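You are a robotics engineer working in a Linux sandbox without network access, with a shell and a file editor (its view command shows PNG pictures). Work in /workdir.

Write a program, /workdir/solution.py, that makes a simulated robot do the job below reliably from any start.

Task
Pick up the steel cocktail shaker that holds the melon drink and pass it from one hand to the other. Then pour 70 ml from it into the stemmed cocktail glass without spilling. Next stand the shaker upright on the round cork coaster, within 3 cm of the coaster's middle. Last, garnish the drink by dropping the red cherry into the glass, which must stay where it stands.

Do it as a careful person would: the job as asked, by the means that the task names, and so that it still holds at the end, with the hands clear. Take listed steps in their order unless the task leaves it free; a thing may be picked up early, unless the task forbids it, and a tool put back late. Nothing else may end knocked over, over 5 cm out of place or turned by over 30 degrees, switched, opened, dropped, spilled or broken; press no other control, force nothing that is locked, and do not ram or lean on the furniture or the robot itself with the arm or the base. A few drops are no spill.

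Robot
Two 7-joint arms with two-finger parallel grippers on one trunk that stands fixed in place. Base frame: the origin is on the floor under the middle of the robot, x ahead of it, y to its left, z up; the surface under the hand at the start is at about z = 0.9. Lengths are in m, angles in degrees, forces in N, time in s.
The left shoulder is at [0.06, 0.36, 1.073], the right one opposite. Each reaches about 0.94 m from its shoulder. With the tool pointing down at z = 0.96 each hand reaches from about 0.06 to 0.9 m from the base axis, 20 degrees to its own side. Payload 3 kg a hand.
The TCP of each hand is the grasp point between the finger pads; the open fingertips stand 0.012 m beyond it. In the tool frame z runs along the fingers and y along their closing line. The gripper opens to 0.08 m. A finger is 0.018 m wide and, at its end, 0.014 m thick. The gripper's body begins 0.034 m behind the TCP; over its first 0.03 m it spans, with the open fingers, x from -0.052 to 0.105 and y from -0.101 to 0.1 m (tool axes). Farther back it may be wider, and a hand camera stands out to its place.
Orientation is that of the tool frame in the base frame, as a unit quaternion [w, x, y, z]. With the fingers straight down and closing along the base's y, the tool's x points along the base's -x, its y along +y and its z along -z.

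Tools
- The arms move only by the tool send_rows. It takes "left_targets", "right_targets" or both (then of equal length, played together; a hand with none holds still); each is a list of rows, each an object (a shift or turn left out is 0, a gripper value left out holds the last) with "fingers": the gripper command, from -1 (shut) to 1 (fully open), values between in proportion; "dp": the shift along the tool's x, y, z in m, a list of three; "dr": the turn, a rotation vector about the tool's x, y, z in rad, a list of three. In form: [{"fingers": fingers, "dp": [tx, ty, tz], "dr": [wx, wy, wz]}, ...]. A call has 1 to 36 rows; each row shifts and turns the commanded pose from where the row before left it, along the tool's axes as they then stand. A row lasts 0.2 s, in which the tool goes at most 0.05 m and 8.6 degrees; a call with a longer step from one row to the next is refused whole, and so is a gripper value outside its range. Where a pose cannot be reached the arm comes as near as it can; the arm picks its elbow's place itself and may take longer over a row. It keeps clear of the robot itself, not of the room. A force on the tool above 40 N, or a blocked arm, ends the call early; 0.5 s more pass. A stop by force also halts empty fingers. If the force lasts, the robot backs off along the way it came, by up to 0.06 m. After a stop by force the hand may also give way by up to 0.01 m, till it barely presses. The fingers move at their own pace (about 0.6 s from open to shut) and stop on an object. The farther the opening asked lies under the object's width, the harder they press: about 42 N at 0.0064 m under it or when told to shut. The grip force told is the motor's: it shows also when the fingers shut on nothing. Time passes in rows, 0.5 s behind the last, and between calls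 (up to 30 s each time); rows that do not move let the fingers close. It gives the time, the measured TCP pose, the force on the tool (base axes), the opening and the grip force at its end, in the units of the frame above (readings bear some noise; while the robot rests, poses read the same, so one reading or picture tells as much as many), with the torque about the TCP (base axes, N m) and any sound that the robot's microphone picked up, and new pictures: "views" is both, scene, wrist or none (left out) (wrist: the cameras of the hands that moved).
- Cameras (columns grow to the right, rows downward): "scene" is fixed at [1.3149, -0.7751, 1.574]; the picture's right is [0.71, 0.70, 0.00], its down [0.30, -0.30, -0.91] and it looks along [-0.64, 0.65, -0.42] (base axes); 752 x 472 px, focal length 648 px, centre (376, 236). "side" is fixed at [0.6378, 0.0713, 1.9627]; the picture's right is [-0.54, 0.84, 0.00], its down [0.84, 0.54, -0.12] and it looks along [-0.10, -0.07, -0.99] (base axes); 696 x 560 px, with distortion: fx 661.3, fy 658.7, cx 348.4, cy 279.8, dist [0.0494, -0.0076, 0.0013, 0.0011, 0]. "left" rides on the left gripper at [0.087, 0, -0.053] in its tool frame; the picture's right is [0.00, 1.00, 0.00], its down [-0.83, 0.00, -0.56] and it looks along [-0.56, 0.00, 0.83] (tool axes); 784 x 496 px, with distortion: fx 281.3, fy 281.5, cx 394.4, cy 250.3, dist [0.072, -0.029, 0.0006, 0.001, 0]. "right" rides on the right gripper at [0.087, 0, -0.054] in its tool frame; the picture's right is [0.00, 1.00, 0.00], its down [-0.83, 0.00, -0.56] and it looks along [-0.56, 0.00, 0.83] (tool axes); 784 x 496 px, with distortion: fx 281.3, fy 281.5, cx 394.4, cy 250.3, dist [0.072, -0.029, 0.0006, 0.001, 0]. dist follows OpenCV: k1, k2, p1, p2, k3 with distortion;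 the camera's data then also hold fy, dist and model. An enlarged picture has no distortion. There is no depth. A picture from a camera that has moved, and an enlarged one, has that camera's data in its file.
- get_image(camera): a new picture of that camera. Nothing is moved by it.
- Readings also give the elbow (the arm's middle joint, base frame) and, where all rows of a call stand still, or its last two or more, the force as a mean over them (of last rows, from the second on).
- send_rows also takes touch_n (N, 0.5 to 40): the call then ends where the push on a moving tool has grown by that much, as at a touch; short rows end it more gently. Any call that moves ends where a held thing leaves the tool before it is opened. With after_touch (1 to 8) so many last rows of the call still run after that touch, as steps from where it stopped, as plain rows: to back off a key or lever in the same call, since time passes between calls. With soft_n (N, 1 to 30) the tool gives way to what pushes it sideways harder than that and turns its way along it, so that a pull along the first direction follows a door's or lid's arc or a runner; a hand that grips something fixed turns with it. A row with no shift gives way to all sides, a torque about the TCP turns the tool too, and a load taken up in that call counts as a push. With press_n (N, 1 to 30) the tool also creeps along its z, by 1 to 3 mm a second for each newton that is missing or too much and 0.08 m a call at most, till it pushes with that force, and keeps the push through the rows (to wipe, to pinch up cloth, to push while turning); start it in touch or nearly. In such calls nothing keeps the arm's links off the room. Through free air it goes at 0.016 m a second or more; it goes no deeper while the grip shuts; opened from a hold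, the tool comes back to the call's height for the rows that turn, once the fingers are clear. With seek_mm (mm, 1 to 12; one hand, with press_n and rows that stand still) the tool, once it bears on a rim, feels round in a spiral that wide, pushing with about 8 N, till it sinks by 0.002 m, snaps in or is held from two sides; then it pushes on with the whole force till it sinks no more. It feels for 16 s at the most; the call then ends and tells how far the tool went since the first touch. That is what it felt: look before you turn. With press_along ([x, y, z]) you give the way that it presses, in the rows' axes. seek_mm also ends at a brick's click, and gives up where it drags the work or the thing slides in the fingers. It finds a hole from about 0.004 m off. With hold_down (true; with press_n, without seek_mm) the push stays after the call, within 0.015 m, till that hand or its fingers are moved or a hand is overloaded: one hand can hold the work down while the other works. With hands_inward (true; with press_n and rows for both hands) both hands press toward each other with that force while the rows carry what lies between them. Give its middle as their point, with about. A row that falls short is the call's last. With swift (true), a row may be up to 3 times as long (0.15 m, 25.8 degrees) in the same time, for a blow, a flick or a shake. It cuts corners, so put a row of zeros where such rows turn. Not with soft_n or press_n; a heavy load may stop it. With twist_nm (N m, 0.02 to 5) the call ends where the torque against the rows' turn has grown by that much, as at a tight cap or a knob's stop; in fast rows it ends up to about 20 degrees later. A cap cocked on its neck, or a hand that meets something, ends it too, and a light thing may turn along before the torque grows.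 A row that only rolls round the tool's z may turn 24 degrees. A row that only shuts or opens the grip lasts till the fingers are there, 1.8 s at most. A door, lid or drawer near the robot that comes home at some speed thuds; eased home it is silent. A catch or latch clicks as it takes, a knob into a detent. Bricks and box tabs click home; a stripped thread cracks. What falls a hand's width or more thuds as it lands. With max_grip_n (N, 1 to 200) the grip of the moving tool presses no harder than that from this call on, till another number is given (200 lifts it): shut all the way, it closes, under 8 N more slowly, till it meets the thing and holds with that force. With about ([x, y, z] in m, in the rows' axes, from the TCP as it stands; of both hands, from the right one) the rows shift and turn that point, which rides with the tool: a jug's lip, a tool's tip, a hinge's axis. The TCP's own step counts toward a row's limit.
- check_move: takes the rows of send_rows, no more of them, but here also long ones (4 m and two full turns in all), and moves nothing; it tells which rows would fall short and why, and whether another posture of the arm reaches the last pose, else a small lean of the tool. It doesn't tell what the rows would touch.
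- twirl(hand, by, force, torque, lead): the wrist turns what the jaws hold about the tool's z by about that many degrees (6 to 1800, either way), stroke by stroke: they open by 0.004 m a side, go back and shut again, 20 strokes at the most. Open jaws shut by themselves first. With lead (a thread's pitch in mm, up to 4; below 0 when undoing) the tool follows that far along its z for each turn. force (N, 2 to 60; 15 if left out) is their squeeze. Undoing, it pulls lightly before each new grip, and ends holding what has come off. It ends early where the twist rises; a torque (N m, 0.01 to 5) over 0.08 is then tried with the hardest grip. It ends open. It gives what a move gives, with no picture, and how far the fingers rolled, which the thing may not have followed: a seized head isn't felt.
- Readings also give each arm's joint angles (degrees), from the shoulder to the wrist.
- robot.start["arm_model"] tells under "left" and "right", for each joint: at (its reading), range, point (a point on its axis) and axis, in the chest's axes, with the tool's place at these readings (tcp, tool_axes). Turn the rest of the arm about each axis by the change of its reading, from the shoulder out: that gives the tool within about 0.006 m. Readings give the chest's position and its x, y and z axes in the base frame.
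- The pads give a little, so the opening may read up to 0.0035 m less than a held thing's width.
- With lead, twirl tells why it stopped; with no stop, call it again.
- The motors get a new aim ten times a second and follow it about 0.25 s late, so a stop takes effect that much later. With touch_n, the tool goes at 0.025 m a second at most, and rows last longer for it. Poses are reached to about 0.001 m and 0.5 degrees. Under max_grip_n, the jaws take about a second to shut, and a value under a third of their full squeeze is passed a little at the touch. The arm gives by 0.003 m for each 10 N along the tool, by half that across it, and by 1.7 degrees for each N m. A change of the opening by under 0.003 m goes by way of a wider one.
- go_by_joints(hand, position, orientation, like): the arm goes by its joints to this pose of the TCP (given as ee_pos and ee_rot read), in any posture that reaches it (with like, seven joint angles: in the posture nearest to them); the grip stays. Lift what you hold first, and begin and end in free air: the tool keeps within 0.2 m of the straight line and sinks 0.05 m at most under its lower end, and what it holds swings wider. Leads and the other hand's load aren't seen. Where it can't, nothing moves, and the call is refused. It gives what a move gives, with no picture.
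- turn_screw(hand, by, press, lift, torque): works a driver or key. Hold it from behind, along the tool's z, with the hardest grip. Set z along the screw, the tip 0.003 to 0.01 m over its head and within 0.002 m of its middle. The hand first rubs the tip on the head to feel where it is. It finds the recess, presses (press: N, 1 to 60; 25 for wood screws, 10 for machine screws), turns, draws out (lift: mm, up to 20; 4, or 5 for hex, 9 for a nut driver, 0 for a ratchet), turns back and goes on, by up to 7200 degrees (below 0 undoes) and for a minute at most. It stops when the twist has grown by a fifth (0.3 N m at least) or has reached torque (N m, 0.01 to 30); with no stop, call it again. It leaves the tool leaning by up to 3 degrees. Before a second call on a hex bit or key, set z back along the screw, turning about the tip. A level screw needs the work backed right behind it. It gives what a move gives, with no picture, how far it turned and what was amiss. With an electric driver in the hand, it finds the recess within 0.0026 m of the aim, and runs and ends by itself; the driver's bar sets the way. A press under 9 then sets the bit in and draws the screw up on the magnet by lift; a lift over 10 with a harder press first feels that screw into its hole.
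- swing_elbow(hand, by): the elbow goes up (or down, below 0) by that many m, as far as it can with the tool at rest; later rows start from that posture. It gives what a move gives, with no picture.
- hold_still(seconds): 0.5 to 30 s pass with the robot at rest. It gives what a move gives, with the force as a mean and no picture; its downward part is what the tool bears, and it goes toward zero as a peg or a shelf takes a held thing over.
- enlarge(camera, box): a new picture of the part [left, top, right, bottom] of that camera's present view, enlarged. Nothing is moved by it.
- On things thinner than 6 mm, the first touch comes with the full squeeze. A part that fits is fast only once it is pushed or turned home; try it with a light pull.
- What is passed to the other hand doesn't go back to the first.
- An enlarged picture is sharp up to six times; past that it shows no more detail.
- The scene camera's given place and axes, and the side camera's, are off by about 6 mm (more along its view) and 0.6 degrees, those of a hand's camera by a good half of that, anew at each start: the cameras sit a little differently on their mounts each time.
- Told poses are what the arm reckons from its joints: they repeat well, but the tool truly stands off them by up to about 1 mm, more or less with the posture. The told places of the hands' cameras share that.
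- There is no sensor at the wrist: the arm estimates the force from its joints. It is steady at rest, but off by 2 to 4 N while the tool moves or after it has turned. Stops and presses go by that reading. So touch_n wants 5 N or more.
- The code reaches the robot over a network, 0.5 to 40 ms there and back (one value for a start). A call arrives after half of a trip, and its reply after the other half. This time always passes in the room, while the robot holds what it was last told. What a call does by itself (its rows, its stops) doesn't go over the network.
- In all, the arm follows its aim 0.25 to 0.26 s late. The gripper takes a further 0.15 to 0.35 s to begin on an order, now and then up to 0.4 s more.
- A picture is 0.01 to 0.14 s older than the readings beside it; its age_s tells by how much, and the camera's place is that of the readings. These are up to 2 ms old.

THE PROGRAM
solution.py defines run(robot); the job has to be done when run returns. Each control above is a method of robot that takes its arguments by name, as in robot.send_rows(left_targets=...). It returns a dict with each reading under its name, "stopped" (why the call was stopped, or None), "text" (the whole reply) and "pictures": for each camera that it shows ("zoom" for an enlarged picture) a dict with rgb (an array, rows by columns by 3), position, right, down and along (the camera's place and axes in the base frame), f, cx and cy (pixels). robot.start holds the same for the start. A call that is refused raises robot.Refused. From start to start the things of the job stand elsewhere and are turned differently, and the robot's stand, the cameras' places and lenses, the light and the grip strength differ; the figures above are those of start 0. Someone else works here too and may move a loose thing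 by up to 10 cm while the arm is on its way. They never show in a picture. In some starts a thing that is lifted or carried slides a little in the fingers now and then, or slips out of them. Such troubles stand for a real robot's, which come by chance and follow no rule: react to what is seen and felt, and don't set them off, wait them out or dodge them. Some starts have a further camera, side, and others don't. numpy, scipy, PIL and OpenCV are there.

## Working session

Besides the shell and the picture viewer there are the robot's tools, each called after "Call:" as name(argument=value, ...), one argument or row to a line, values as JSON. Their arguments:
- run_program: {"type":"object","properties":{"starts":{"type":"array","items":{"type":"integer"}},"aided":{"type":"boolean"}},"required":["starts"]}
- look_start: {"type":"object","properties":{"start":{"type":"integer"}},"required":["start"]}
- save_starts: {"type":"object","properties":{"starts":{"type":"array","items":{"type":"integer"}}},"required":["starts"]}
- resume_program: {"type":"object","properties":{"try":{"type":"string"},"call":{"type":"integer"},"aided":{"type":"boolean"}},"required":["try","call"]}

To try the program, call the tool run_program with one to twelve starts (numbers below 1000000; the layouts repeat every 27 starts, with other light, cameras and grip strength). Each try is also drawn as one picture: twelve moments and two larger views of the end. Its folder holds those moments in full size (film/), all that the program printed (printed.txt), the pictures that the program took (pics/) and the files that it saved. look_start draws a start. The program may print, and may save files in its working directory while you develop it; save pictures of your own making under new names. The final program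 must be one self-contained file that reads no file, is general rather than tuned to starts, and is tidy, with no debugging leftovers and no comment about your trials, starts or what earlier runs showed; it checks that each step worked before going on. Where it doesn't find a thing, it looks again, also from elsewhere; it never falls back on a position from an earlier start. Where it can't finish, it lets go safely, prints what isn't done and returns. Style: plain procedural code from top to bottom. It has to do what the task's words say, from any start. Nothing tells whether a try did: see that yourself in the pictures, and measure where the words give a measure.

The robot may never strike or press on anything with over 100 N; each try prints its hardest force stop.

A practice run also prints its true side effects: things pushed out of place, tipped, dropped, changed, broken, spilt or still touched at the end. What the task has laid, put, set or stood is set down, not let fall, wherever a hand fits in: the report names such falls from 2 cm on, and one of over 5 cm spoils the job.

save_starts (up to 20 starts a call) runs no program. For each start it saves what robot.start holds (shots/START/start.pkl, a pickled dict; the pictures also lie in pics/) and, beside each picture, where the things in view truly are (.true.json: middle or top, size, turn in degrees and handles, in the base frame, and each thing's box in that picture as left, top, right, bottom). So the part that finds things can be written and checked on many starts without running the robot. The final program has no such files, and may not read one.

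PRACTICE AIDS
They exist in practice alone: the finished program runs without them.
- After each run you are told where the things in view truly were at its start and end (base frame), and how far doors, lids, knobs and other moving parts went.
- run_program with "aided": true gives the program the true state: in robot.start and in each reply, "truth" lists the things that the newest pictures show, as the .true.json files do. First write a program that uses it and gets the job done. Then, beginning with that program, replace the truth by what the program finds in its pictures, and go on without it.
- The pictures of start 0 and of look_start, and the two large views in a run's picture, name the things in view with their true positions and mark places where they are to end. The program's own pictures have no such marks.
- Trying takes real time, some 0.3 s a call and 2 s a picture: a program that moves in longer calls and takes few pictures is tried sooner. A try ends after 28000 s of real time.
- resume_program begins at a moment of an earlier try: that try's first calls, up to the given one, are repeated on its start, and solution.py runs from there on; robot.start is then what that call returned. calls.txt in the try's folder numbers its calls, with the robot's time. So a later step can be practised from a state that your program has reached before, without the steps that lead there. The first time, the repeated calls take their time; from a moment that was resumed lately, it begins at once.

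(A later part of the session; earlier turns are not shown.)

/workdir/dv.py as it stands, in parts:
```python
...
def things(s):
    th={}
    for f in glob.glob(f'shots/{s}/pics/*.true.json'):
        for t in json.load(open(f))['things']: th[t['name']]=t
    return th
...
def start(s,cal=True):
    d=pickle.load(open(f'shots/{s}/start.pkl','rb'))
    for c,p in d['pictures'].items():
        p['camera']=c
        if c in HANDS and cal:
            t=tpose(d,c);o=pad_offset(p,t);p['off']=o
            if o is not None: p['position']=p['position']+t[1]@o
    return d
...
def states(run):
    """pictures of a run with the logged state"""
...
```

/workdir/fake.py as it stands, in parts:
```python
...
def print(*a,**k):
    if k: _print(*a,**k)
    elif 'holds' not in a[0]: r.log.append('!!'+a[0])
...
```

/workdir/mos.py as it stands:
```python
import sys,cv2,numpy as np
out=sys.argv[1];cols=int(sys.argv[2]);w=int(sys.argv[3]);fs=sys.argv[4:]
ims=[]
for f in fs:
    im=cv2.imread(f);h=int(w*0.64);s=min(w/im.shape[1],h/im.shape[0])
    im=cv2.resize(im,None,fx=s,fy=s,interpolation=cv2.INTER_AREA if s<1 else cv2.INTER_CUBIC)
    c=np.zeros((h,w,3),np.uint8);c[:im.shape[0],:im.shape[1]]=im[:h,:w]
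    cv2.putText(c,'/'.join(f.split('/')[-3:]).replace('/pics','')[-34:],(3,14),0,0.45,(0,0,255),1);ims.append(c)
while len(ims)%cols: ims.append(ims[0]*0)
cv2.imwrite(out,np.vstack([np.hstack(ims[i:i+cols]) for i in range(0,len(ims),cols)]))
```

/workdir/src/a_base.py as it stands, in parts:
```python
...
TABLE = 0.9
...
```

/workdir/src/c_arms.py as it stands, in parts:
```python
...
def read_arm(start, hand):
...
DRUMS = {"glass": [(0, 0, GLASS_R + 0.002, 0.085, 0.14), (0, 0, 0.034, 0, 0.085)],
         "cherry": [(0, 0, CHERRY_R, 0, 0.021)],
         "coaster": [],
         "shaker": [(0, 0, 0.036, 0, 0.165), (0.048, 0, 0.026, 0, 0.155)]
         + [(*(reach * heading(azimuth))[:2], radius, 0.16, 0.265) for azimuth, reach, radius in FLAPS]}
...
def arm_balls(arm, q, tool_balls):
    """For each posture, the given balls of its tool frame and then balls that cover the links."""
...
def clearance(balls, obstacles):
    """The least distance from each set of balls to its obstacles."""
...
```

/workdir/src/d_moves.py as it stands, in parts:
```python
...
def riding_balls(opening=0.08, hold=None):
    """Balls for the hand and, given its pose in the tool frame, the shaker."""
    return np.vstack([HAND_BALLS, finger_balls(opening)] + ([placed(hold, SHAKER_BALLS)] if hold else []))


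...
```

Call:
run_program(
  starts=[7,3,22,24],
  aided=true,
)

```text
start 7: the program ran to its end; ended at 239 s after 161 calls; force stops 0; side effects: none; picture: runs/016_start7/film.png
truly, at the start (base frame, m): right cocktail shaker middle [0.639, 0.27, 0.979], turned -90.0 degrees; cocktail glass middle [0.698, -0.025, 0.97], turned -171.0 degrees; coaster middle [0.633, -0.163, 0.903], turned 98.0 degrees; cocktail cherry middle [0.598, 0.07, 0.91], turned 136.0 degrees; right cocktail shaker strainer middle [0.654, 0.233, 1.105], turned to 102.0 degrees (shut 0.0, open 104.0); right cocktail shaker lid middle [0.66, 0.314, 1.099], turned to 102.1 degrees (shut 0.0, open 104.0)
truly, at the end (base frame, m): right cocktail shaker middle [0.627, -0.166, 0.985], turned 130.0 degrees; cocktail glass middle [0.698, -0.025, 0.97], turned -171.0 degrees; coaster middle [0.634, -0.162, 0.903], turned 98.0 degrees; cocktail cherry middle [0.701, -0.024, 1.003], turned 125.0 degrees; right cocktail shaker lid middle [0.639, -0.212, 1.105], turned to 99.1 degrees (shut 0.0, open 104.0); right cocktail shaker strainer middle [0.591, -0.148, 1.111], turned to 102.6 degrees (shut 0.0, open 104.0); lime wedge middle [0.662, -0.3, 0.909], turned -90.0 degrees; lane drive switch middle [0.613, -0.65, 0.915], turned to 90.0 degrees (shut 0.0, open 90.0)
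truly, parts that move: right cocktail shaker strainer turns from 0 (shut) to 104 (open) degrees: 102 at the start, 101.9 to 102.6 on the way, 102.6 at the end; right cocktail shaker lid turns from 0 (shut) to 104 (open) degrees: 102.1 at the start, 98.9 to 102.8 on the way, 99.1 at the end; third lane button slides from 0 (shut) to 3 (open) mm: -0 at the start, -0 to -0 on the way, -0 at the end; fourth lane button slides from 0 (shut) to 3 (open) mm: -0 at the start, -0 to -0 on the way, -0 at the end; fifth lane button slides from 0 (shut) to 3 (open) mm: -0 at the start, -0 to -0 on the way, -0 at the end; lane drive switch turns from 0 (shut) to 90 (open) degrees: 90 at the start, 90 to 90 on the way, 90 at the end
7552165985)
  RING right (array([ 0.6333, -0.1633,  0.906 ]), 0.4078502357006073)
   #137 202s send r30 [ 0.562 -0.216  0.989] [  9  -2   3 154 163  58   8] F [-1.2, 0.5, 0.2] w 0.0699 0.1  
   #138 204s send r1 [ 0.562 -0.217  0.989] [  9  -2   3 154 164  58   8] F [-0.5, 0.1, 0.7] w 0.0 32.5  
   #139 205s send r1 [ 0.562 -0.217  0.989] [  9  -2   3 154 164  58   8] F [-0.1, 0.3, 0.6] w 0.0702 0.0  
   #140 207s send r6 [ 0.494 -0.249  0.995] [  7 -15   1 167 160  59  10] F [0.5, 1.0, -0.5] w 0.0702 0.1  
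   #141 209s send l8 [0.479 0.214 1.116] [  4 -24  -6 162 113  72  38] F [-1.8, -0.2, 1.2] w 0.08 0.1  
   #142 211s send r6 [ 0.495 -0.369  1.146] [  3 -39 -12 162 123  38  39] F [-0.7, 1.0, -0.4] w 0.0702 0.0  
Not done: the shaker does not stand at the coaster's middle.
   #143 214s send l1 [0.48  0.214 1.116] [  4 -24  -6 161 113  72  38] F [-2.1, 0.2, 1.6] w 0.0499 0.1  
   #144 219s send l14 [0.599 0.081 1.116] [  6   5  18 108  17  61 106] F [-1.1, -0.3, -3.1] w 0.0499 0.0  
  PLAN left the cherry: 0.60 az -90 pitch 72
  SPOT #145 cherry ['left'] shift 0.0058 [0.6006 0.0708 0.91  ] 0.0 ERR [2.6 0.8]
   #146 221s send l7 [0.601 0.085 0.965] [  7  15  17 119  19  41 100] F [-0.4, 0.5, -1.5] w 0.0499 0.0  
  SPOT #147 cherry ['left'] shift 0.0012 [0.5994 0.0711 0.91  ] 0.0 ERR [1.4 1.1]
   #148 223s send l7 [0.599 0.071 0.917] [  9  20  17 119  19  35 100] F [-2.0, 0.1, -0.3] w 0.0499 0.1  
   #149 226s send l1 [0.599 0.071 0.917] [  9  20  17 119  19  35 100] F [-2.0, 0.1, -0.7] w 0.0186 13.4  
   #150 227s send l4 [0.599 0.086 0.965] [  8  15  17 119  19  41 100] F [-1.3, -0.9, -1.9] w 0.0186 12.9  
   #151 229s send l8 [0.599 0.086 1.116] [  7   5  16 109  17  61 105] F [-1.3, 1.5, -3.1] w 0.0186 12.7  
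   #152 232s send l9 [ 0.699 -0.024  1.149] [ 4 42 24 60 40 85 82] F [-1.9, 0.3, -0.3] w 0.0186 12.8  
  PLAN left the glass: 0.82 az -115 pitch 35
  SPOT #153 glass ['left'] shift 0.001 [ 0.6993 -0.0244  1.04  ] 0.0 ERR [1.3 0.6]
   #154 234s send l6 [ 0.699 -0.024  1.079] [ 4 43 23 68 41 79 76] F [-1.3, -0.8, 2.2] w 0.0186 12.6  
   #155 235s send l1 [ 0.699 -0.024  1.079] [ 4 43 23 68 41 79 76] F [-1.2, -0.9, 1.7] w 0.0395 0.1  
   #156 237s send l4 [ 0.699 -0.024  1.15 ] [ 5 42 23 60 40 85 83] F [0.1, -0.6, -1.1] w 0.0395 0.0  
   #157 238s send l6 [0.698 0.095 1.299] [  0  50  26  25  38 111  97] F [-0.1, -2.3, -1.8] w 0.0395 0.2  
  SPOT #161 cherry ['scene', 'right', 'left', 'side'] shift None [0.5994 0.0711 0.91  ] 0.0 ERR [-101.6   95.1]

start 3: the program ran to its end; ended at 233 s after 161 calls; force stops 0; side effects: none; picture: runs/016_start3/film.png
truly, at the start (base frame, m): right cocktail shaker middle [0.531, 0.358, 0.979], turned -90.0 degrees; cocktail glass middle [0.67, -0.003, 0.97], turned -37.0 degrees; coaster middle [0.694, -0.377, 0.903], turned 116.0 degrees; cocktail cherry middle [0.531, 0.033, 0.91], turned -47.0 degrees; right cocktail shaker strainer middle [0.546, 0.321, 1.105], turned to 102.0 degrees (shut 0.0, open 104.0); right cocktail shaker lid middle [0.552, 0.402, 1.099], turned to 102.1 degrees (shut 0.0, open 104.0); lime wedge middle [0.591, -0.35, 0.909], turned -90.0 degrees
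truly, at the end (base frame, m): right cocktail shaker middle [0.68, -0.375, 0.985], turned 110.0 degrees; cocktail glass middle [0.67, -0.003, 0.97], turned -37.0 degrees; coaster middle [0.695, -0.377, 0.903], turned 116.0 degrees; right cocktail shaker lid middle [0.676, -0.422, 1.105], turned to 98.9 degrees (shut 0.0, open 104.0); lane drive switch middle [0.562, -0.7, 0.915], turned to 90.0 degrees (shut 0.0, open 90.0); right cocktail shaker strainer middle [0.653, -0.346, 1.111], turned to 102.7 degrees (shut 0.0, open 104.0); lime wedge middle [0.591, -0.35, 0.909], turned -90.0 degrees; third lane button middle [0.87, 0.239, 0.9], slid to -0.0 (shut 0.0, open 0.003); fourth lane button middle [0.876, -0.054, 0.9], slid to -0.0 (shut 0.0, open 0.003); bar spoon middle [0.502, -0.9, 0.904], turned -90.0 degrees
truly, parts that move: right cocktail shaker strainer turns from 0 (shut) to 104 (open) degrees: 102 at the start, 102 to 102.7 on the way, 102.7 at the end; right cocktail shaker lid turns from 0 (shut) to 104 (open) degrees: 102.1 at the start, 98.6 to 102.7 on the way, 98.9 at the end; third lane button slides from 0 (shut) to 3 (open) mm: -0 at the start, -0 to -0 on the way, -0 at the end; second lane button slides from 0 (shut) to 3 (open) mm: -0 at the start, -0 to -0 on the way, -0 at the end; fourth lane button slides from 0 (shut) to 3 (open) mm: -0 at the start, -0 to -0 on the way, -0 at the end; fifth lane button slides from 0 (shut) to 3 (open) mm: -0 at the start, -0 to -0 on the way, -0 at the end; lane drive switch turns from 0 (shut) to 90 (open) degrees: 90 at the start, 90 to 90 on the way, 90 at the end; sixth lane button slides from 0 (shut) to 3 (open) mm: -0 at the start, -0 to -0 on the way, -0 at the end
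nd): the force on the tool changed by as much as was asked; the commanded pose now lies on the row's line, as far along as the tool got 
   #137 201s send r1 [ 0.652 -0.385  0.983] [ -4  10  -6 140 145  62  18] F [0.5, 1.4, 1.3] w 0.07 0.0  
   #138 202s send r5 [ 0.582 -0.412  0.987] [ -8   1  -9 152 139  66  18] F [0.8, 1.4, -0.9] w 0.07 0.0  
  SPOT #140 shaker ['left', 'right'] shift 0.0098 [ 0.6845 -0.3836  0.9   ] -159.3 ERR [ 4.5 -8.6]
  RING left (array([ 0.691, -0.374,  0.906]), 0.33355507254600525)
  RING right (array([ 0.692, -0.376,  0.906]), 0.40523502230644226)
   #141 207s send l8 [0.516 0.042 1.263] [ 30 -22   3 133 108  29  66] F [1.3, -6.3, 1.4] w 0.08 0.1  
   #142 209s send r7 [ 0.488 -0.565  1.142] [-21 -24 -22 152 101  61  46] F [0.5, -0.4, -0.7] w 0.07 0.0  
   #143 211s send l1 [0.516 0.041 1.263] [ 30 -22   3 133 108  29  65] F [0.5, -4.5, 0.7] w 0.05 0.0  
   #144 216s send l20 [0.529 0.034 1.114] [ 27   2   8 109   0  68  57] F [0.5, -2.1, 0.7] w 0.05 0.0  
  PLAN left the cherry: 0.97 az -158 pitch 90
  SPOT #145 cherry ['left'] shift 0.0026 [0.5284 0.0318 0.91  ] 0.0 ERR [-2.6 -1.2]
   #146 217s send l6 [0.529 0.032 0.964] [ 27  12   8 121  -2  48  59] F [1.6, -0.4, 1.2] w 0.05 0.0  
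  SPOT #147 cherry ['left'] shift 0.001 [0.5291 0.0325 0.91  ] 0.0 ERR [-1.9 -0.5]
   #148 219s send l7 [0.529 0.032 0.915] [ 28  16   7 122  -4  42  60] F [1.3, -0.5, 2.0] w 0.05 0.0  
   #149 222s send l1 [0.529 0.032 0.915] [ 28  16   7 122  -4  42  60] F [1.1, -0.3, 1.7] w 0.0196 15.3  
   #150 223s send l4 [0.529 0.033 0.964] [ 27  12   8 120  -2  48  59] F [0.9, -0.8, -0.4] w 0.0192 13.4  
   #151 225s send l8 [0.529 0.033 1.114] [ 27   3   8 109   0  68  58] F [0.8, -1.2, -0.4] w 0.0192 13.8  
   #152 227s send l7 [ 0.666 -0.     1.13 ] [23 40  8 50  7 99 52] F [-0.3, -0.5, 1.1] w 0.0192 13.5  
  PLAN left the glass: 1.00 az -158 pitch 75
  SPOT #153 glass ['left'] shift 0.0039 [ 0.6676 -0.0045  1.04  ] 0.0 ERR [-2.4 -1.5]
   #154 229s send l6 [ 0.668 -0.005  1.06 ] [23 39  7 62  7 88 51] F [0.0, -1.8, 1.9] w 0.0192 14.3  
   #155 230s send l1 [ 0.668 -0.005  1.059] [23 39  7 62  7 88 51] F [0.3, -1.5, 1.8] w 0.0402 0.1  
   #156 232s send l4 [ 0.668 -0.005  1.129] [ 24  42   8  46   7 100  53] F [0.0, 0.5, 1.0] w 0.0402 0.1  
   #157 233s send l5 [0.668 0.114 1.209] [ 15  32   6  51   8 108  44] F [-0.1, -1.2, 0.8] w 0.0402 0.1  
  SPOT #161 cherry ['scene', 'right', 'left', 'side'] shift None [0.5291 0.0325 0.91  ] 0.0 ERR [-133.9   39.5]

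start 22: the program ran to its end; ended at 225 s after 158 calls; force stops 0; side effects: none; picture: runs/016_start22/film.png
truly, at the start (base frame, m): right cocktail shaker middle [0.532, 0.267, 0.979], turned -90.0 degrees; cocktail glass middle [0.712, -0.073, 0.97], turned 167.0 degrees; coaster middle [0.723, -0.223, 0.903], turned 154.0 degrees; cocktail cherry middle [0.595, -0.009, 0.91], turned 98.0 degrees; right cocktail shaker strainer middle [0.547, 0.23, 1.105], turned to 102.0 degrees (shut 0.0, open 104.0); right cocktail shaker lid middle [0.553, 0.311, 1.099], turned to 102.1 degrees (shut 0.0, open 104.0)
truly, at the end (base frame, m): right cocktail shaker middle [0.708, -0.227, 0.985], turned 121.0 degrees; cocktail glass middle [0.712, -0.073, 0.97], turned 167.0 degrees; coaster middle [0.724, -0.223, 0.903], turned 154.0 degrees; right cocktail shaker strainer middle [0.675, -0.203, 1.111], turned to 102.7 degrees (shut 0.0, open 104.0); right cocktail shaker lid middle [0.712, -0.274, 1.105], turned to 99.1 degrees (shut 0.0, open 104.0); fourth lane button middle [0.876, -0.054, 0.9], slid to -0.0 (shut 0.0, open 0.003)
truly, parts that move: right cocktail shaker strainer turns from 0 (shut) to 104 (open) degrees: 102 at the start, 102 to 102.7 on the way, 102.7 at the end; right cocktail shaker lid turns from 0 (shut) to 104 (open) degrees: 102.1 at the start, 98.8 to 102.6 on the way, 99.1 at the end; third lane button slides from 0 (shut) to 3 (open) mm: -0 at the start, -0 to -0 on the way, -0 at the end; fourth lane button slides from 0 (shut) to 3 (open) mm: -0 at the start, -0 to -0 on the way, -0 at the end; fifth lane button slides from 0 (shut) to 3 (open) mm: -0 at the start, -0 to -0 on the way, -0 at the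 end; lane drive switch turns from 0 (shut) to 90 (open) degrees: 90 at the start, 90 to 90 on the way, 90 at the end
the commanded pose now lies on the row's line, as far along as the tool got 
   #134 193s send r1 [ 0.682 -0.242  0.984] [  7  14  -2 132 148  54  17] F [-0.7, 0.2, -1.3] w 0.0699 0.1  
   #135 194s send r5 [ 0.618 -0.28   0.99 ] [  4   4  -4 145 144  59  18] F [0.0, 1.4, -1.2] w 0.0699 0.0  
  SPOT #137 shaker ['left', 'right'] shift 0.0127 [ 0.7191 -0.2355  0.9   ] -146.6 ERR [11.1 -8.5]
  RING left (array([ 0.7167, -0.2227,  0.906 ]), 0.31218263506889343)
  RING right (array([ 0.721, -0.224,  0.906]), 0.40000009536743164)
   #138 198s send l5 [0.312 0.011 1.216] [  38  -48   21  158 -131   30  -30] F [-0.7, -1.2, 1.2] w 0.08 0.1  
   #139 200s send r8 [ 0.532 -0.45   1.151] [ -8 -26 -17 152 104  54  48] F [-0.7, 0.8, -2.3] w 0.0699 0.0  
   #140 202s send r1 [ 0.532 -0.45   1.15 ] [ -8 -26 -17 152 104  54  48] F [-0.2, 0.5, -1.5] w 0.0499 0.0  
   #141 207s send r20 [ 0.596 -0.01   1.116] [12 16 24 92 -7 73 82] F [-4.2, -2.5, -2.3] w 0.0499 0.0  
  PLAN right the cherry: 0.49 az 135 pitch 90
  SPOT #142 cherry ['right'] shift 0.0014 [ 0.5954 -0.0105  0.91  ] 0.0 ERR [ 0.4 -1.5]
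   #143 209s send r7 [ 0.595 -0.01   0.964] [ 14  23  22 105 -10  54  85] F [-4.1, -0.4, -1.6] w 0.0499 0.1  
  SPOT #144 cherry ['right'] shift 0.0007 [ 0.5961 -0.0107  0.91  ] 0.0 ERR [ 1.1 -1.7]
   #145 211s send r7 [ 0.596 -0.011  0.914] [ 13  28  22 106 -13  49  87] F [-3.0, -2.3, -1.1] w 0.0499 0.0  
   #146 213s send r1 [ 0.596 -0.011  0.914] [ 13  28  22 106 -13  49  87] F [-3.9, -2.2, -1.5] w 0.0192 14.1  
   #147 214s send r4 [ 0.596 -0.011  0.965] [ 12  24  23 105 -11  54  85] F [-3.6, -0.8, -2.8] w 0.0192 13.5  
   #148 216s send r8 [ 0.596 -0.01   1.114] [13 16 24 92 -7 73 82] F [-3.5, -1.8, -2.8] w 0.0192 13.9  
   #149 218s send r7 [ 0.709 -0.074  1.128] [ 6 31 19 69  6 81 92] F [-3.2, 0.0, -2.1] w 0.0192 14.0  
  PLAN right the glass: 1.00 az 110 pitch 75
  SPOT #150 glass ['right'] shift 0.003 [ 0.7116 -0.0724  1.04  ] 0.0 ERR [-0.4  0.6]
   #151 220s send r6 [ 0.711 -0.072  1.06 ] [ 7 32 18 78  6 71 90] F [-2.8, -1.5, 0.0] w 0.0192 14.3  
   #152 222s send r1 [ 0.711 -0.072  1.06 ] [ 7 32 18 78  6 71 90] F [-2.6, -1.1, -1.2] w 0.0402 0.1  
   #153 223s send r4 [ 0.712 -0.073  1.13 ] [ 8 31 18 69  6 81 92] F [-3.2, -1.8, -1.1] w 0.0402 0.0  
   #154 225s send r6 [ 0.712 -0.192  1.28 ] [  4  42  15  25   5 114  88] F [-3.3, -0.7, -1.2] w 0.0402 0.1  
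  SPOT #158 cherry ['scene', 'right', 'left', 'side'] shift None [ 0.5961 -0.0107  0.91  ] 0.0 ERR [-112.9   52.3]

start 24: the program ran to its end; ended at 254 s after 166 calls; force stops 0; side effects: none; picture: runs/016_start24/film.png
truly, at the start (base frame, m): right cocktail shaker middle [0.777, 0.336, 0.979], turned -90.0 degrees; cocktail glass middle [0.84, -0.083, 0.97], turned -61.0 degrees; coaster middle [0.644, -0.033, 0.903], turned -32.0 degrees; cocktail cherry middle [0.807, 0.158, 0.91], turned -65.0 degrees; right cocktail shaker strainer middle [0.792, 0.299, 1.105], turned to 102.0 degrees (shut 0.0, open 104.0); right cocktail shaker lid middle [0.798, 0.38, 1.099], turned to 102.1 degrees (shut 0.0, open 104.0)
truly, at the end (base frame, m): right cocktail shaker middle [0.632, -0.027, 0.985], turned 159.0 degrees; cocktail glass middle [0.84, -0.083, 0.97], turned -61.0 degrees; coaster middle [0.645, -0.032, 0.903], turned -31.0 degrees; right cocktail shaker strainer middle [0.59, -0.028, 1.111], turned to 104.0 degrees (shut 0.0, open 104.0); right cocktail shaker lid middle [0.665, -0.061, 1.105], turned to 99.7 degrees (shut 0.0, open 104.0); lime wedge middle [0.76, -0.322, 0.909], turned -90.0 degrees
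truly, parts that move: right cocktail shaker strainer turns from 0 (shut) to 104 (open) degrees: 102 at the start, 102 to 104 on the way, 104 at the end; right cocktail shaker lid turns from 0 (shut) to 104 (open) degrees: 102.1 at the start, 99.2 to 102.8 on the way, 99.7 at the end; second lane button slides from 0 (shut) to 3 (open) mm: -0 at the start, -0 to -0 on the way, -0 at the end; third lane button slides from 0 (shut) to 3 (open) mm: -0 at the start, -0 to -0 on the way, -0 at the end; fourth lane button slides from 0 (shut) to 3 (open) mm: -0 at the start, -0 to -0 on the way, -0 at the end; fifth lane button slides from 0 (shut) to 3 (open) mm: -0 at the start, -0 to -0 on the way, -0 at the end
1   1.148] [  8 -31 -18 156  99  55  49] F [-0.3, -0.4, -1.9] w 0.07 0.0  
   #146 220s send l1 [0.712 0.351 1.19 ] [-14  40  -7  64  74 121  68] F [-2.1, -2.0, 2.8] w 0.05 0.0  
   #147 223s send l4 [0.712 0.351 1.33 ] [-19  46   0  36  83 124  92] F [-2.3, 0.0, 1.8] w 0.05 0.0  
   #148 231s go_b l0 [0.787 0.176 1.33 ] [ -28   37   66   59  -22   69 -201] F [-1.2, -0.6, 1.2] w 0.05 0.1  
   #149 234s send l9 [0.796 0.168 1.115] [ -25   43   58   74  -30   64 -197] F [-0.3, 0.6, 1.9] w 0.05 0.0  
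  PLAN left the cherry: 0.52 az -45 pitch 72
  SPOT #150 cherry ['left'] shift 0.0039 [0.8072 0.1606 0.91  ] 0.0 ERR [0.2 2.6]
   #151 236s send l7 [0.796 0.172 0.965] [ -26   50   52   85  -36   48 -194] F [0.3, -1.0, 1.7] w 0.05 0.0  
  SPOT #152 cherry ['left'] shift 0.0005 [0.8068 0.1602 0.91  ] 0.0 ERR [-0.2  2.2]
   #153 238s send l7 [0.807 0.16  0.917] [ -21   55   48   81  -38   46 -194] F [-0.5, 0.1, 1.7] w 0.05 0.0  
   #154 241s send l1 [0.807 0.16  0.918] [ -21   55   48   81  -38   46 -194] F [-0.3, -0.3, 2.3] w 0.0194 13.0  
   #155 242s send l4 [0.796 0.172 0.966] [ -25   50   51   85  -36   48 -195] F [-1.5, 0.7, 1.0] w 0.0194 13.1  
   #156 244s send l8 [0.796 0.171 1.115] [ -26   43   58   74  -30   64 -197] F [-0.4, 0.5, 0.8] w 0.019 12.7  
   #157 247s send l10 [ 0.839 -0.08   1.148] [   0   58   52   58  -40   26 -184] F [-1.5, -0.1, 0.2] w 0.0194 12.9  
  PLAN left the glass: 0.78 az -45 pitch 35
  SPOT #158 glass ['left'] shift 0.0015 [ 0.8404 -0.0816  1.04  ] 0.0 ERR [0.4 1.4]
   #159 249s send l6 [ 0.84  -0.082  1.091] [   0   61   49   61  -41   19 -183] F [0.2, -1.2, 2.1] w 0.019 13.2  
      text: ['the left forearm leant on something, up to 35 N', 'hardest press of base, trunk or arm so far: 35 N']
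   #160 250s send l1 [ 0.84  -0.082  1.09 ] [   0   61   49   61  -41   19 -182] F [1.6, -0.9, 2.3] w 0.0401 0.1  
      text: ['the left forearm leant on something, up to 37 N', 'hardest press of base, trunk or arm so far: 37 N']
   #161 252s send l4 [ 0.841 -0.082  1.149] [   1   59   52   56  -39   27 -184] F [-1.0, 0.0, 0.1] w 0.0401 0.0  
      text: ['the left forearm leant on something, up to 36 N', 'hardest press of base, trunk or arm so far: 37 N']
   #162 254s send l8 [0.782 0.095 1.356] [ -36   38   78   75  -27   40 -193] F [-0.3, -1.3, 1.2] w 0.0401 0.0  
      text: ['hardest press of base, trunk or arm so far: 37 N']
  SPOT #166 cherry ['scene', 'right', 'left', 'side'] shift None [0.8068 0.1602 0.91  ] 0.0 ERR [-37.2 235.2]
```

```bash
cd /workdir && ls runs/016_start24/film; python3 - <<'E'
exec(open('dv.py').read())
d=start(24);A=read_arm(d,'left');print(np.degrees(A['low']).round(),np.degrees(A['high']).round())
q=np.radians([[0,61,49,61,-41,19,-183]]);B=arm_balls(A,q,riding_balls(0.02)[None])[0]
s=[s for s in states('016_start24')][-1];w=SimpleNamespace(things={'shaker':s['things']['shaker']});print(s['things']['shaker'])
rows=np.array([[*(w.things['shaker'][0]+w.things['shaker'][1]@[x,y,0])[:2],r,TABLE+b,TABLE+t,0] for x,y,r,b,t in DRUMS['shaker']])
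n=len(riding_balls(0.02))
for b in B[n:]: print(b,round(float(clearance(b[None],rows)),3),'hand',(np.linalg.norm(B[:n,:3]-b[:3],axis=1)-B[:n,3]-b[3])[:8].min().round(3))
E
for s in 7 3 22 24; do grep -E "METER|SETBACK|holds" runs/016_start$s/printed.txt | awk '{ if ($1=="METER") printf "%s/%s ",$4,$6; else printf "\n%s\n",$0}'; grep -E "SPOT.*shaker \['left', 'right'\]|RING" runs/016_start$s/printed.txt; done
python3 mos.py /tmp/a.png 2 680 $(ls runs/016_start24/film/1[01]*.png)
```

```text
00_0s.png
01_19s.png
02_31s.png
03_50s.png
04_76s.png
05_101s.png
06_117s.png
07_145s.png
08_172s.png
09_200s.png
10_231s.png
11_254s.png
[-164.  -99. -164.    6. -164.  -33. -209.] [164.  99. 164. 174. 164. 179. 119.]
(array([ 0.6435, -0.0383,  0.9   ]), array([[-0.5596,  0.8288,  0.    ],
       [-0.8288, -0.5596,  0.    ],
       [ 0.    ,  0.    ,  1.    ]]))
[0.06   0.3602 1.073  0.11  ] 0.53 hand 0.686
[0.1982 0.3602 1.1496 0.08  ] 0.456 hand 0.602
[0.3364 0.3602 1.2262 0.08  ] 0.373 hand 0.505
[0.3627 0.298  1.1789 0.1   ] 0.283 hand 0.419
[0.4721 0.2726 1.2144 0.07  ] 0.242 hand 0.357
[0.5352 0.2132 1.1904 0.062 ] 0.172 hand 0.275
[0.6827 0.0746 1.1344 0.06  ] 0.049 hand 0.067
[0.7131 0.1076 1.1327 0.058 ] 0.085 hand 0.075
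[0.7402 0.1371 1.1312 0.048 ] 0.129 hand 0.087
[0.6691 0.0599 1.1351 0.06  ] 0.035 hand 0.069
[0.6911 0.1833 1.1499 0.04  ] 0.169 hand 0.163
[0.625  0.2111 1.1695 0.045 ] 0.18 hand 0.227
0.1/0.0 55.0/0.0 57.5/0.0 60.4/0.0 62.5/0.0 65.2/0.0 67.7/0.0 70.1/0.0 72.5/0.0 75.0/5.8 77.8/31.4 78.6/47.5 78.6/53.8 78.6/48.8 78.6/48.8 79.4/61.9 79.4/56.8 79.4/56.7 79.8/65.8 79.8/60.9 79.8/60.9 80.1/68.6 80.1/63.7 80.1/63.7 80.0/70.5 80.0/65.4 80.0/65.3 80.5/72.0 80.5/67.0 80.5/67.0 80.6/74.2 80.6/68.9 80.6/68.9 0.1/69.0 0.3/68.9 0.3/68.9 
The glass holds 69 ml.
  SPOT #136 shaker ['left', 'right'] shift 0.0312 [ 0.6736 -0.1201  0.9   ] 60.1 ERR [46.6 45.9]
  RING left (array([ 0.634, -0.157,  0.906]), 0.4271237552165985)
  RING right (array([ 0.6333, -0.1633,  0.906 ]), 0.4078502357006073)
0.3/0.0 54.8/0.0 57.5/0.0 59.9/0.0 62.5/0.0 64.9/0.0 67.2/0.0 70.0/0.0 72.4/0.2 74.9/9.0 77.3/37.7 77.5/51.1 77.5/46.3 77.5/46.3 78.1/60.3 78.1/55.0 78.1/55.0 78.3/64.6 78.3/59.2 78.3/59.2 78.7/66.7 78.8/61.7 78.8/61.7 79.1/70.7 79.1/65.4 79.1/65.4 79.2/72.1 79.2/66.8 79.2/66.8 79.1/73.4 79.1/68.0 79.1/68.0 79.4/74.6 79.4/69.1 79.4/69.1 0.4/69.2 0.3/69.2 0.3/69.2 
The glass holds 69 ml.
  SPOT #140 shaker ['left', 'right'] shift 0.0098 [ 0.6845 -0.3836  0.9   ] -159.3 ERR [ 4.5 -8.6]
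  RING left (array([ 0.691, -0.374,  0.906]), 0.33355507254600525)
  RING right (array([ 0.692, -0.376,  0.906]), 0.40523502230644226)
0.4/0.0 54.8/0.0 57.5/0.0 60.0/0.0 62.5/0.0 65.0/0.0 67.6/0.0 69.9/0.0 72.5/0.0 75.0/3.9 77.6/28.3 78.3/43.6 78.7/52.1 78.7/47.3 78.7/47.3 79.5/60.9 79.7/55.5 79.7/55.4 80.1/65.9 80.1/60.8 80.1/60.8 80.1/69.2 80.1/64.0 80.1/64.0 80.2/71.8 80.2/66.5 80.2/66.5 80.3/72.8 80.3/67.3 80.3/67.3 80.7/74.9 80.7/69.4 80.7/69.4 0.3/69.5 0.2/69.5 0.2/69.5 
The glass holds 70 ml.
  SPOT #137 shaker ['left', 'right'] shift 0.0127 [ 0.7191 -0.2355  0.9   ] -146.6 ERR [11.1 -8.5]
  RING left (array([ 0.7167, -0.2227,  0.906 ]), 0.31218263506889343)
  RING right (array([ 0.721, -0.224,  0.906]), 0.40000009536743164)
0.4/0.0 54.6/0.0 57.0/0.0 59.5/0.0 62.4/0.0 64.6/0.0 67.2/0.0 69.9/0.0 72.2/0.0 74.5/1.7 77.2/14.8 79.2/46.6 78.5/51.3 78.5/46.4 78.5/46.4 79.8/60.8 79.8/55.5 79.8/55.5 80.0/65.1 80.0/60.2 80.0/60.2 80.2/68.0 80.2/63.0 80.2/63.0 80.7/69.1 80.7/64.0 80.7/63.9 80.8/72.1 80.8/66.7 80.8/66.7 80.8/73.0 80.8/67.6 80.8/67.7 80.9/76.6 80.9/71.0 80.9/71.1 0.1/71.2 0.1/71.2 0.1/71.2 
The glass holds 71 ml.
  SPOT #143 shaker ['left', 'right'] shift 0.019 [ 0.6346 -0.0515  0.9   ] -124.0 ERR [ -4.4 -15.5]
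  RING left (array([ 0.647, -0.028,  0.906]), 0.5605846047401428)
  RING right (array([ 0.6453, -0.0333,  0.906 ]), 0.41675320267677307)
```

View /tmp/a.png

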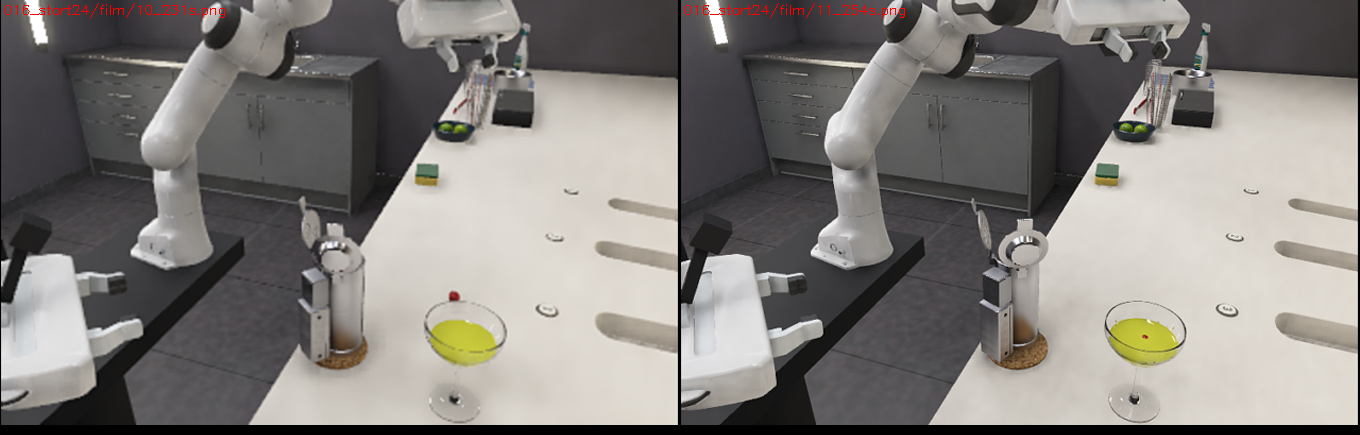

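```bash
cd /workdir; grep -n "" runs/016_start24/calls.txt | sed -n '158,160p'; grep "#14[45] " runs/016_start24/printed.txt; cat > solution.py <<'E'
def run(robot):
    print({k:v for k,v in robot.start.items() if k not in ('pictures','truth')})
    for c in ('scene','side','right'): robot.get_image(camera=c)
E
```

```text
158:158 246.8 s get_image
159:159 249.0 s send_rows
160:160 250.1 s send_rows
   #144 214s send l8 [0.712 0.35  1.191] [-14  39  -7  64  74 121  68] F [-3.4, -1.2, 1.2] w 0.0799 0.1  
   #145 217s send r8 [ 0.509 -0.31   1.148] [  8 -31 -18 156  99  55  49] F [-0.3, -0.4, -1.9] w 0.07 0.0  
```

Call:
resume_program(
  try="016_start24",
  call=159,
  aided=true,
)

```text
start 24: the program ran to its end; ended at 249 s after 3 calls; force stops 0; side effects: cherry is still touched; shaker right strainer is still touched; picture: runs/017_start24/film.png
truly, at the start (base frame, m): right cocktail shaker middle [0.777, 0.336, 0.979], turned -90.0 degrees; cocktail glass middle [0.84, -0.083, 0.97], turned -61.0 degrees; coaster middle [0.644, -0.033, 0.903], turned -32.0 degrees; cocktail cherry middle [0.807, 0.158, 0.91], turned -65.0 degrees; right cocktail shaker strainer middle [0.792, 0.299, 1.105], turned to 102.0 degrees (shut 0.0, open 104.0); right cocktail shaker lid middle [0.798, 0.38, 1.099], turned to 102.1 degrees (shut 0.0, open 104.0)
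truly, at the end (base frame, m): right cocktail shaker middle [0.63, -0.026, 0.985], turned 160.0 degrees; cocktail glass middle [0.84, -0.083, 0.97], turned -61.0 degrees; coaster middle [0.644, -0.032, 0.903], turned -31.0 degrees; cocktail cherry middle [0.843, -0.087, 1.086], turned -70.0 degrees; right cocktail shaker lid middle [0.663, -0.06, 1.105], turned to 99.6 degrees (shut 0.0, open 104.0); fourth lane button middle [0.976, -0.104, 0.9], slid to -0.0 (shut 0.0, open 0.003); right cocktail shaker strainer middle [0.588, -0.027, 1.11], turned to 104.0 degrees (shut 0.0, open 104.0); lime wedge middle [0.76, -0.322, 0.909], turned -90.0 degrees; third lane button middle [0.97, 0.189, 0.9], slid to -0.0 (shut 0.0, open 0.003); fifth lane button middle [1.009, -0.396, 0.9], slid to -0.0 (shut 0.0, open 0.003)
truly, parts that move: right cocktail shaker strainer turns from 0 (shut) to 104 (open) degrees: 102 at the start, 102 to 104 on the way, 104 at the end; right cocktail shaker lid turns from 0 (shut) to 104 (open) degrees: 102.1 at the start, 99.2 to 102.8 on the way, 99.6 at the end; second lane button slides from 0 (shut) to 3 (open) mm: -0 at the start, -0 to -0 on the way, -0 at the end; third lane button slides from 0 (shut) to 3 (open) mm: -0 at the start, -0 to -0 on the way, -0 at the end; fourth lane button slides from 0 (shut) to 3 (open) mm: -0 at the start, -0 to -0 on the way, -0 at the end; fifth lane button slides from 0 (shut) to 3 (open) mm: -0 at the start, -0 to -0 on the way, -0 at the end
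 trunk or arm so far: 35 N", 'clock': 248.7, 'left_ee_pos': [0.8397, -0.0818, 1.091], 'left_ee_rot': [0.177, 0.818, -0.335, 0.433], 'left_contact_force': [1.0, -0.3, 2.1], 'left_wrist_torque': [-0.33, 0.21, -0.01], 'left_grip_width': 0.019, 'left_grip_force': 13.7, 'left_joint angles': [0.5, 60.8, 48.7, 61.1, -40.7, 18.8, -182.6], 'left_elbow': [0.3621, 0.2951, 1.18], 'right_ee_pos': [0.5085, -0.3102, 1.1485], 'right_ee_rot': [-0.282, 0.67, 0.315, 0.61], 'right_contact_force': [0.3, 0.6, -1.4], 'right_wrist_torque': [-0.07, -0.06, -0.18], 'right_grip_width': 0.07, 'right_grip_force': 0.1, 'right_joint angles': [8.3, -30.7, -18.3, 155.8, 99.1, 55.4, 49.3], 'right_elbow': [-0.0288, -0.3991, 1.385], "left joints allow a turn about the tool's z of": [30.0, -350.0], 'the left forearm leant on something, up to 35 N': '', 'chest position': [-0.0008, 0.0003, 1.073], 'chest axes': [[1.0, 0.0, 0.0008], [0.0, 1.0, -0.0002], [-0.0008, 0.0002, 1.0]], 'hardest press of base, trunk or arm so far': '35 N', 'arm_model': {'left': {'at': [7.4, -13.81, 5.81, 94.51, 1.43, 99.26, 13.31], 'range': [[-164.0, 164.0], [-99.0, 99.0], [-164.0, 164.0], [6.0, 174.0], [-164.0, 164.0], [-33.0, 179.0], [-209.0, 119.0]], 'point': [[0.06, 0.36, 0.0], [0.06, 0.36, 0.0], [-0.0148, 0.3697, 0.3069], [0.0631, 0.3512, 0.3265], [0.4187, 0.2652, 0.4695], [0.4187, 0.2652, 0.4695], [0.5043, 0.245, 0.3624]], 'axis': [[0.0, 0.0, -1.0], [0.1289, 0.9917, 0.0], [0.2368, -0.0308, -0.9711], [0.2257, 0.9739, 0.0242], [-0.9607, 0.2267, -0.1604], [0.2297, 0.9733, -0.0004], [0.0006, 0.0003, 1.0]], 'slides': [False, False, False, False, False, False, False], 'tcp': [0.5042, 0.2449, 0.2624], 'tool_axes': [[-1.0, -0.0005, 0.0006], [-0.0005, 1.0, -0.0003], [-0.0006, -0.0003, -1.0]]}, 'right': {'at': [21.88, -11.47, 6.66, 91.78, 1.35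, 99.63, 28.61], 'range': [[-164.0, 164.0], [-99.0, 99.0], [-164.0, 164.0], [6.0, 174.0], [-164.0, 164.0], [-33.0, 179.0], [-209.0, 119.0]], 'point': [[0.06, -0.36, 0.0], [0.06, -0.36, 0.0], [0.0017, -0.3834, 0.3097], [0.0727, -0.3446, 0.326], [0.392, -0.1681, 0.4714], [0.392, -0.1681, 0.4714], [0.4692, -0.1259, 0.3644]], 'axis': [[0.0, 0.0, 1.0], [-0.3727, 0.9279, 0.0], [-0.1845, -0.0741, 0.98], [-0.4757, 0.8793, -0.0231], [0.8654, 0.4725, 0.1669], [-0.4792, 0.8777, 0.0001], [-0.0003, -0.0001, -1.0]], 'slides': [False, False, False, False, False, False, False], 'tcp': [0.4691, -0.1259, 0.2644], 'tool_axes': [[-1.0, -0.0004, 0.0003], [-0.0004, 1.0, -0.0001], [-0.0003, -0.0001, -1.0]]}}}
```

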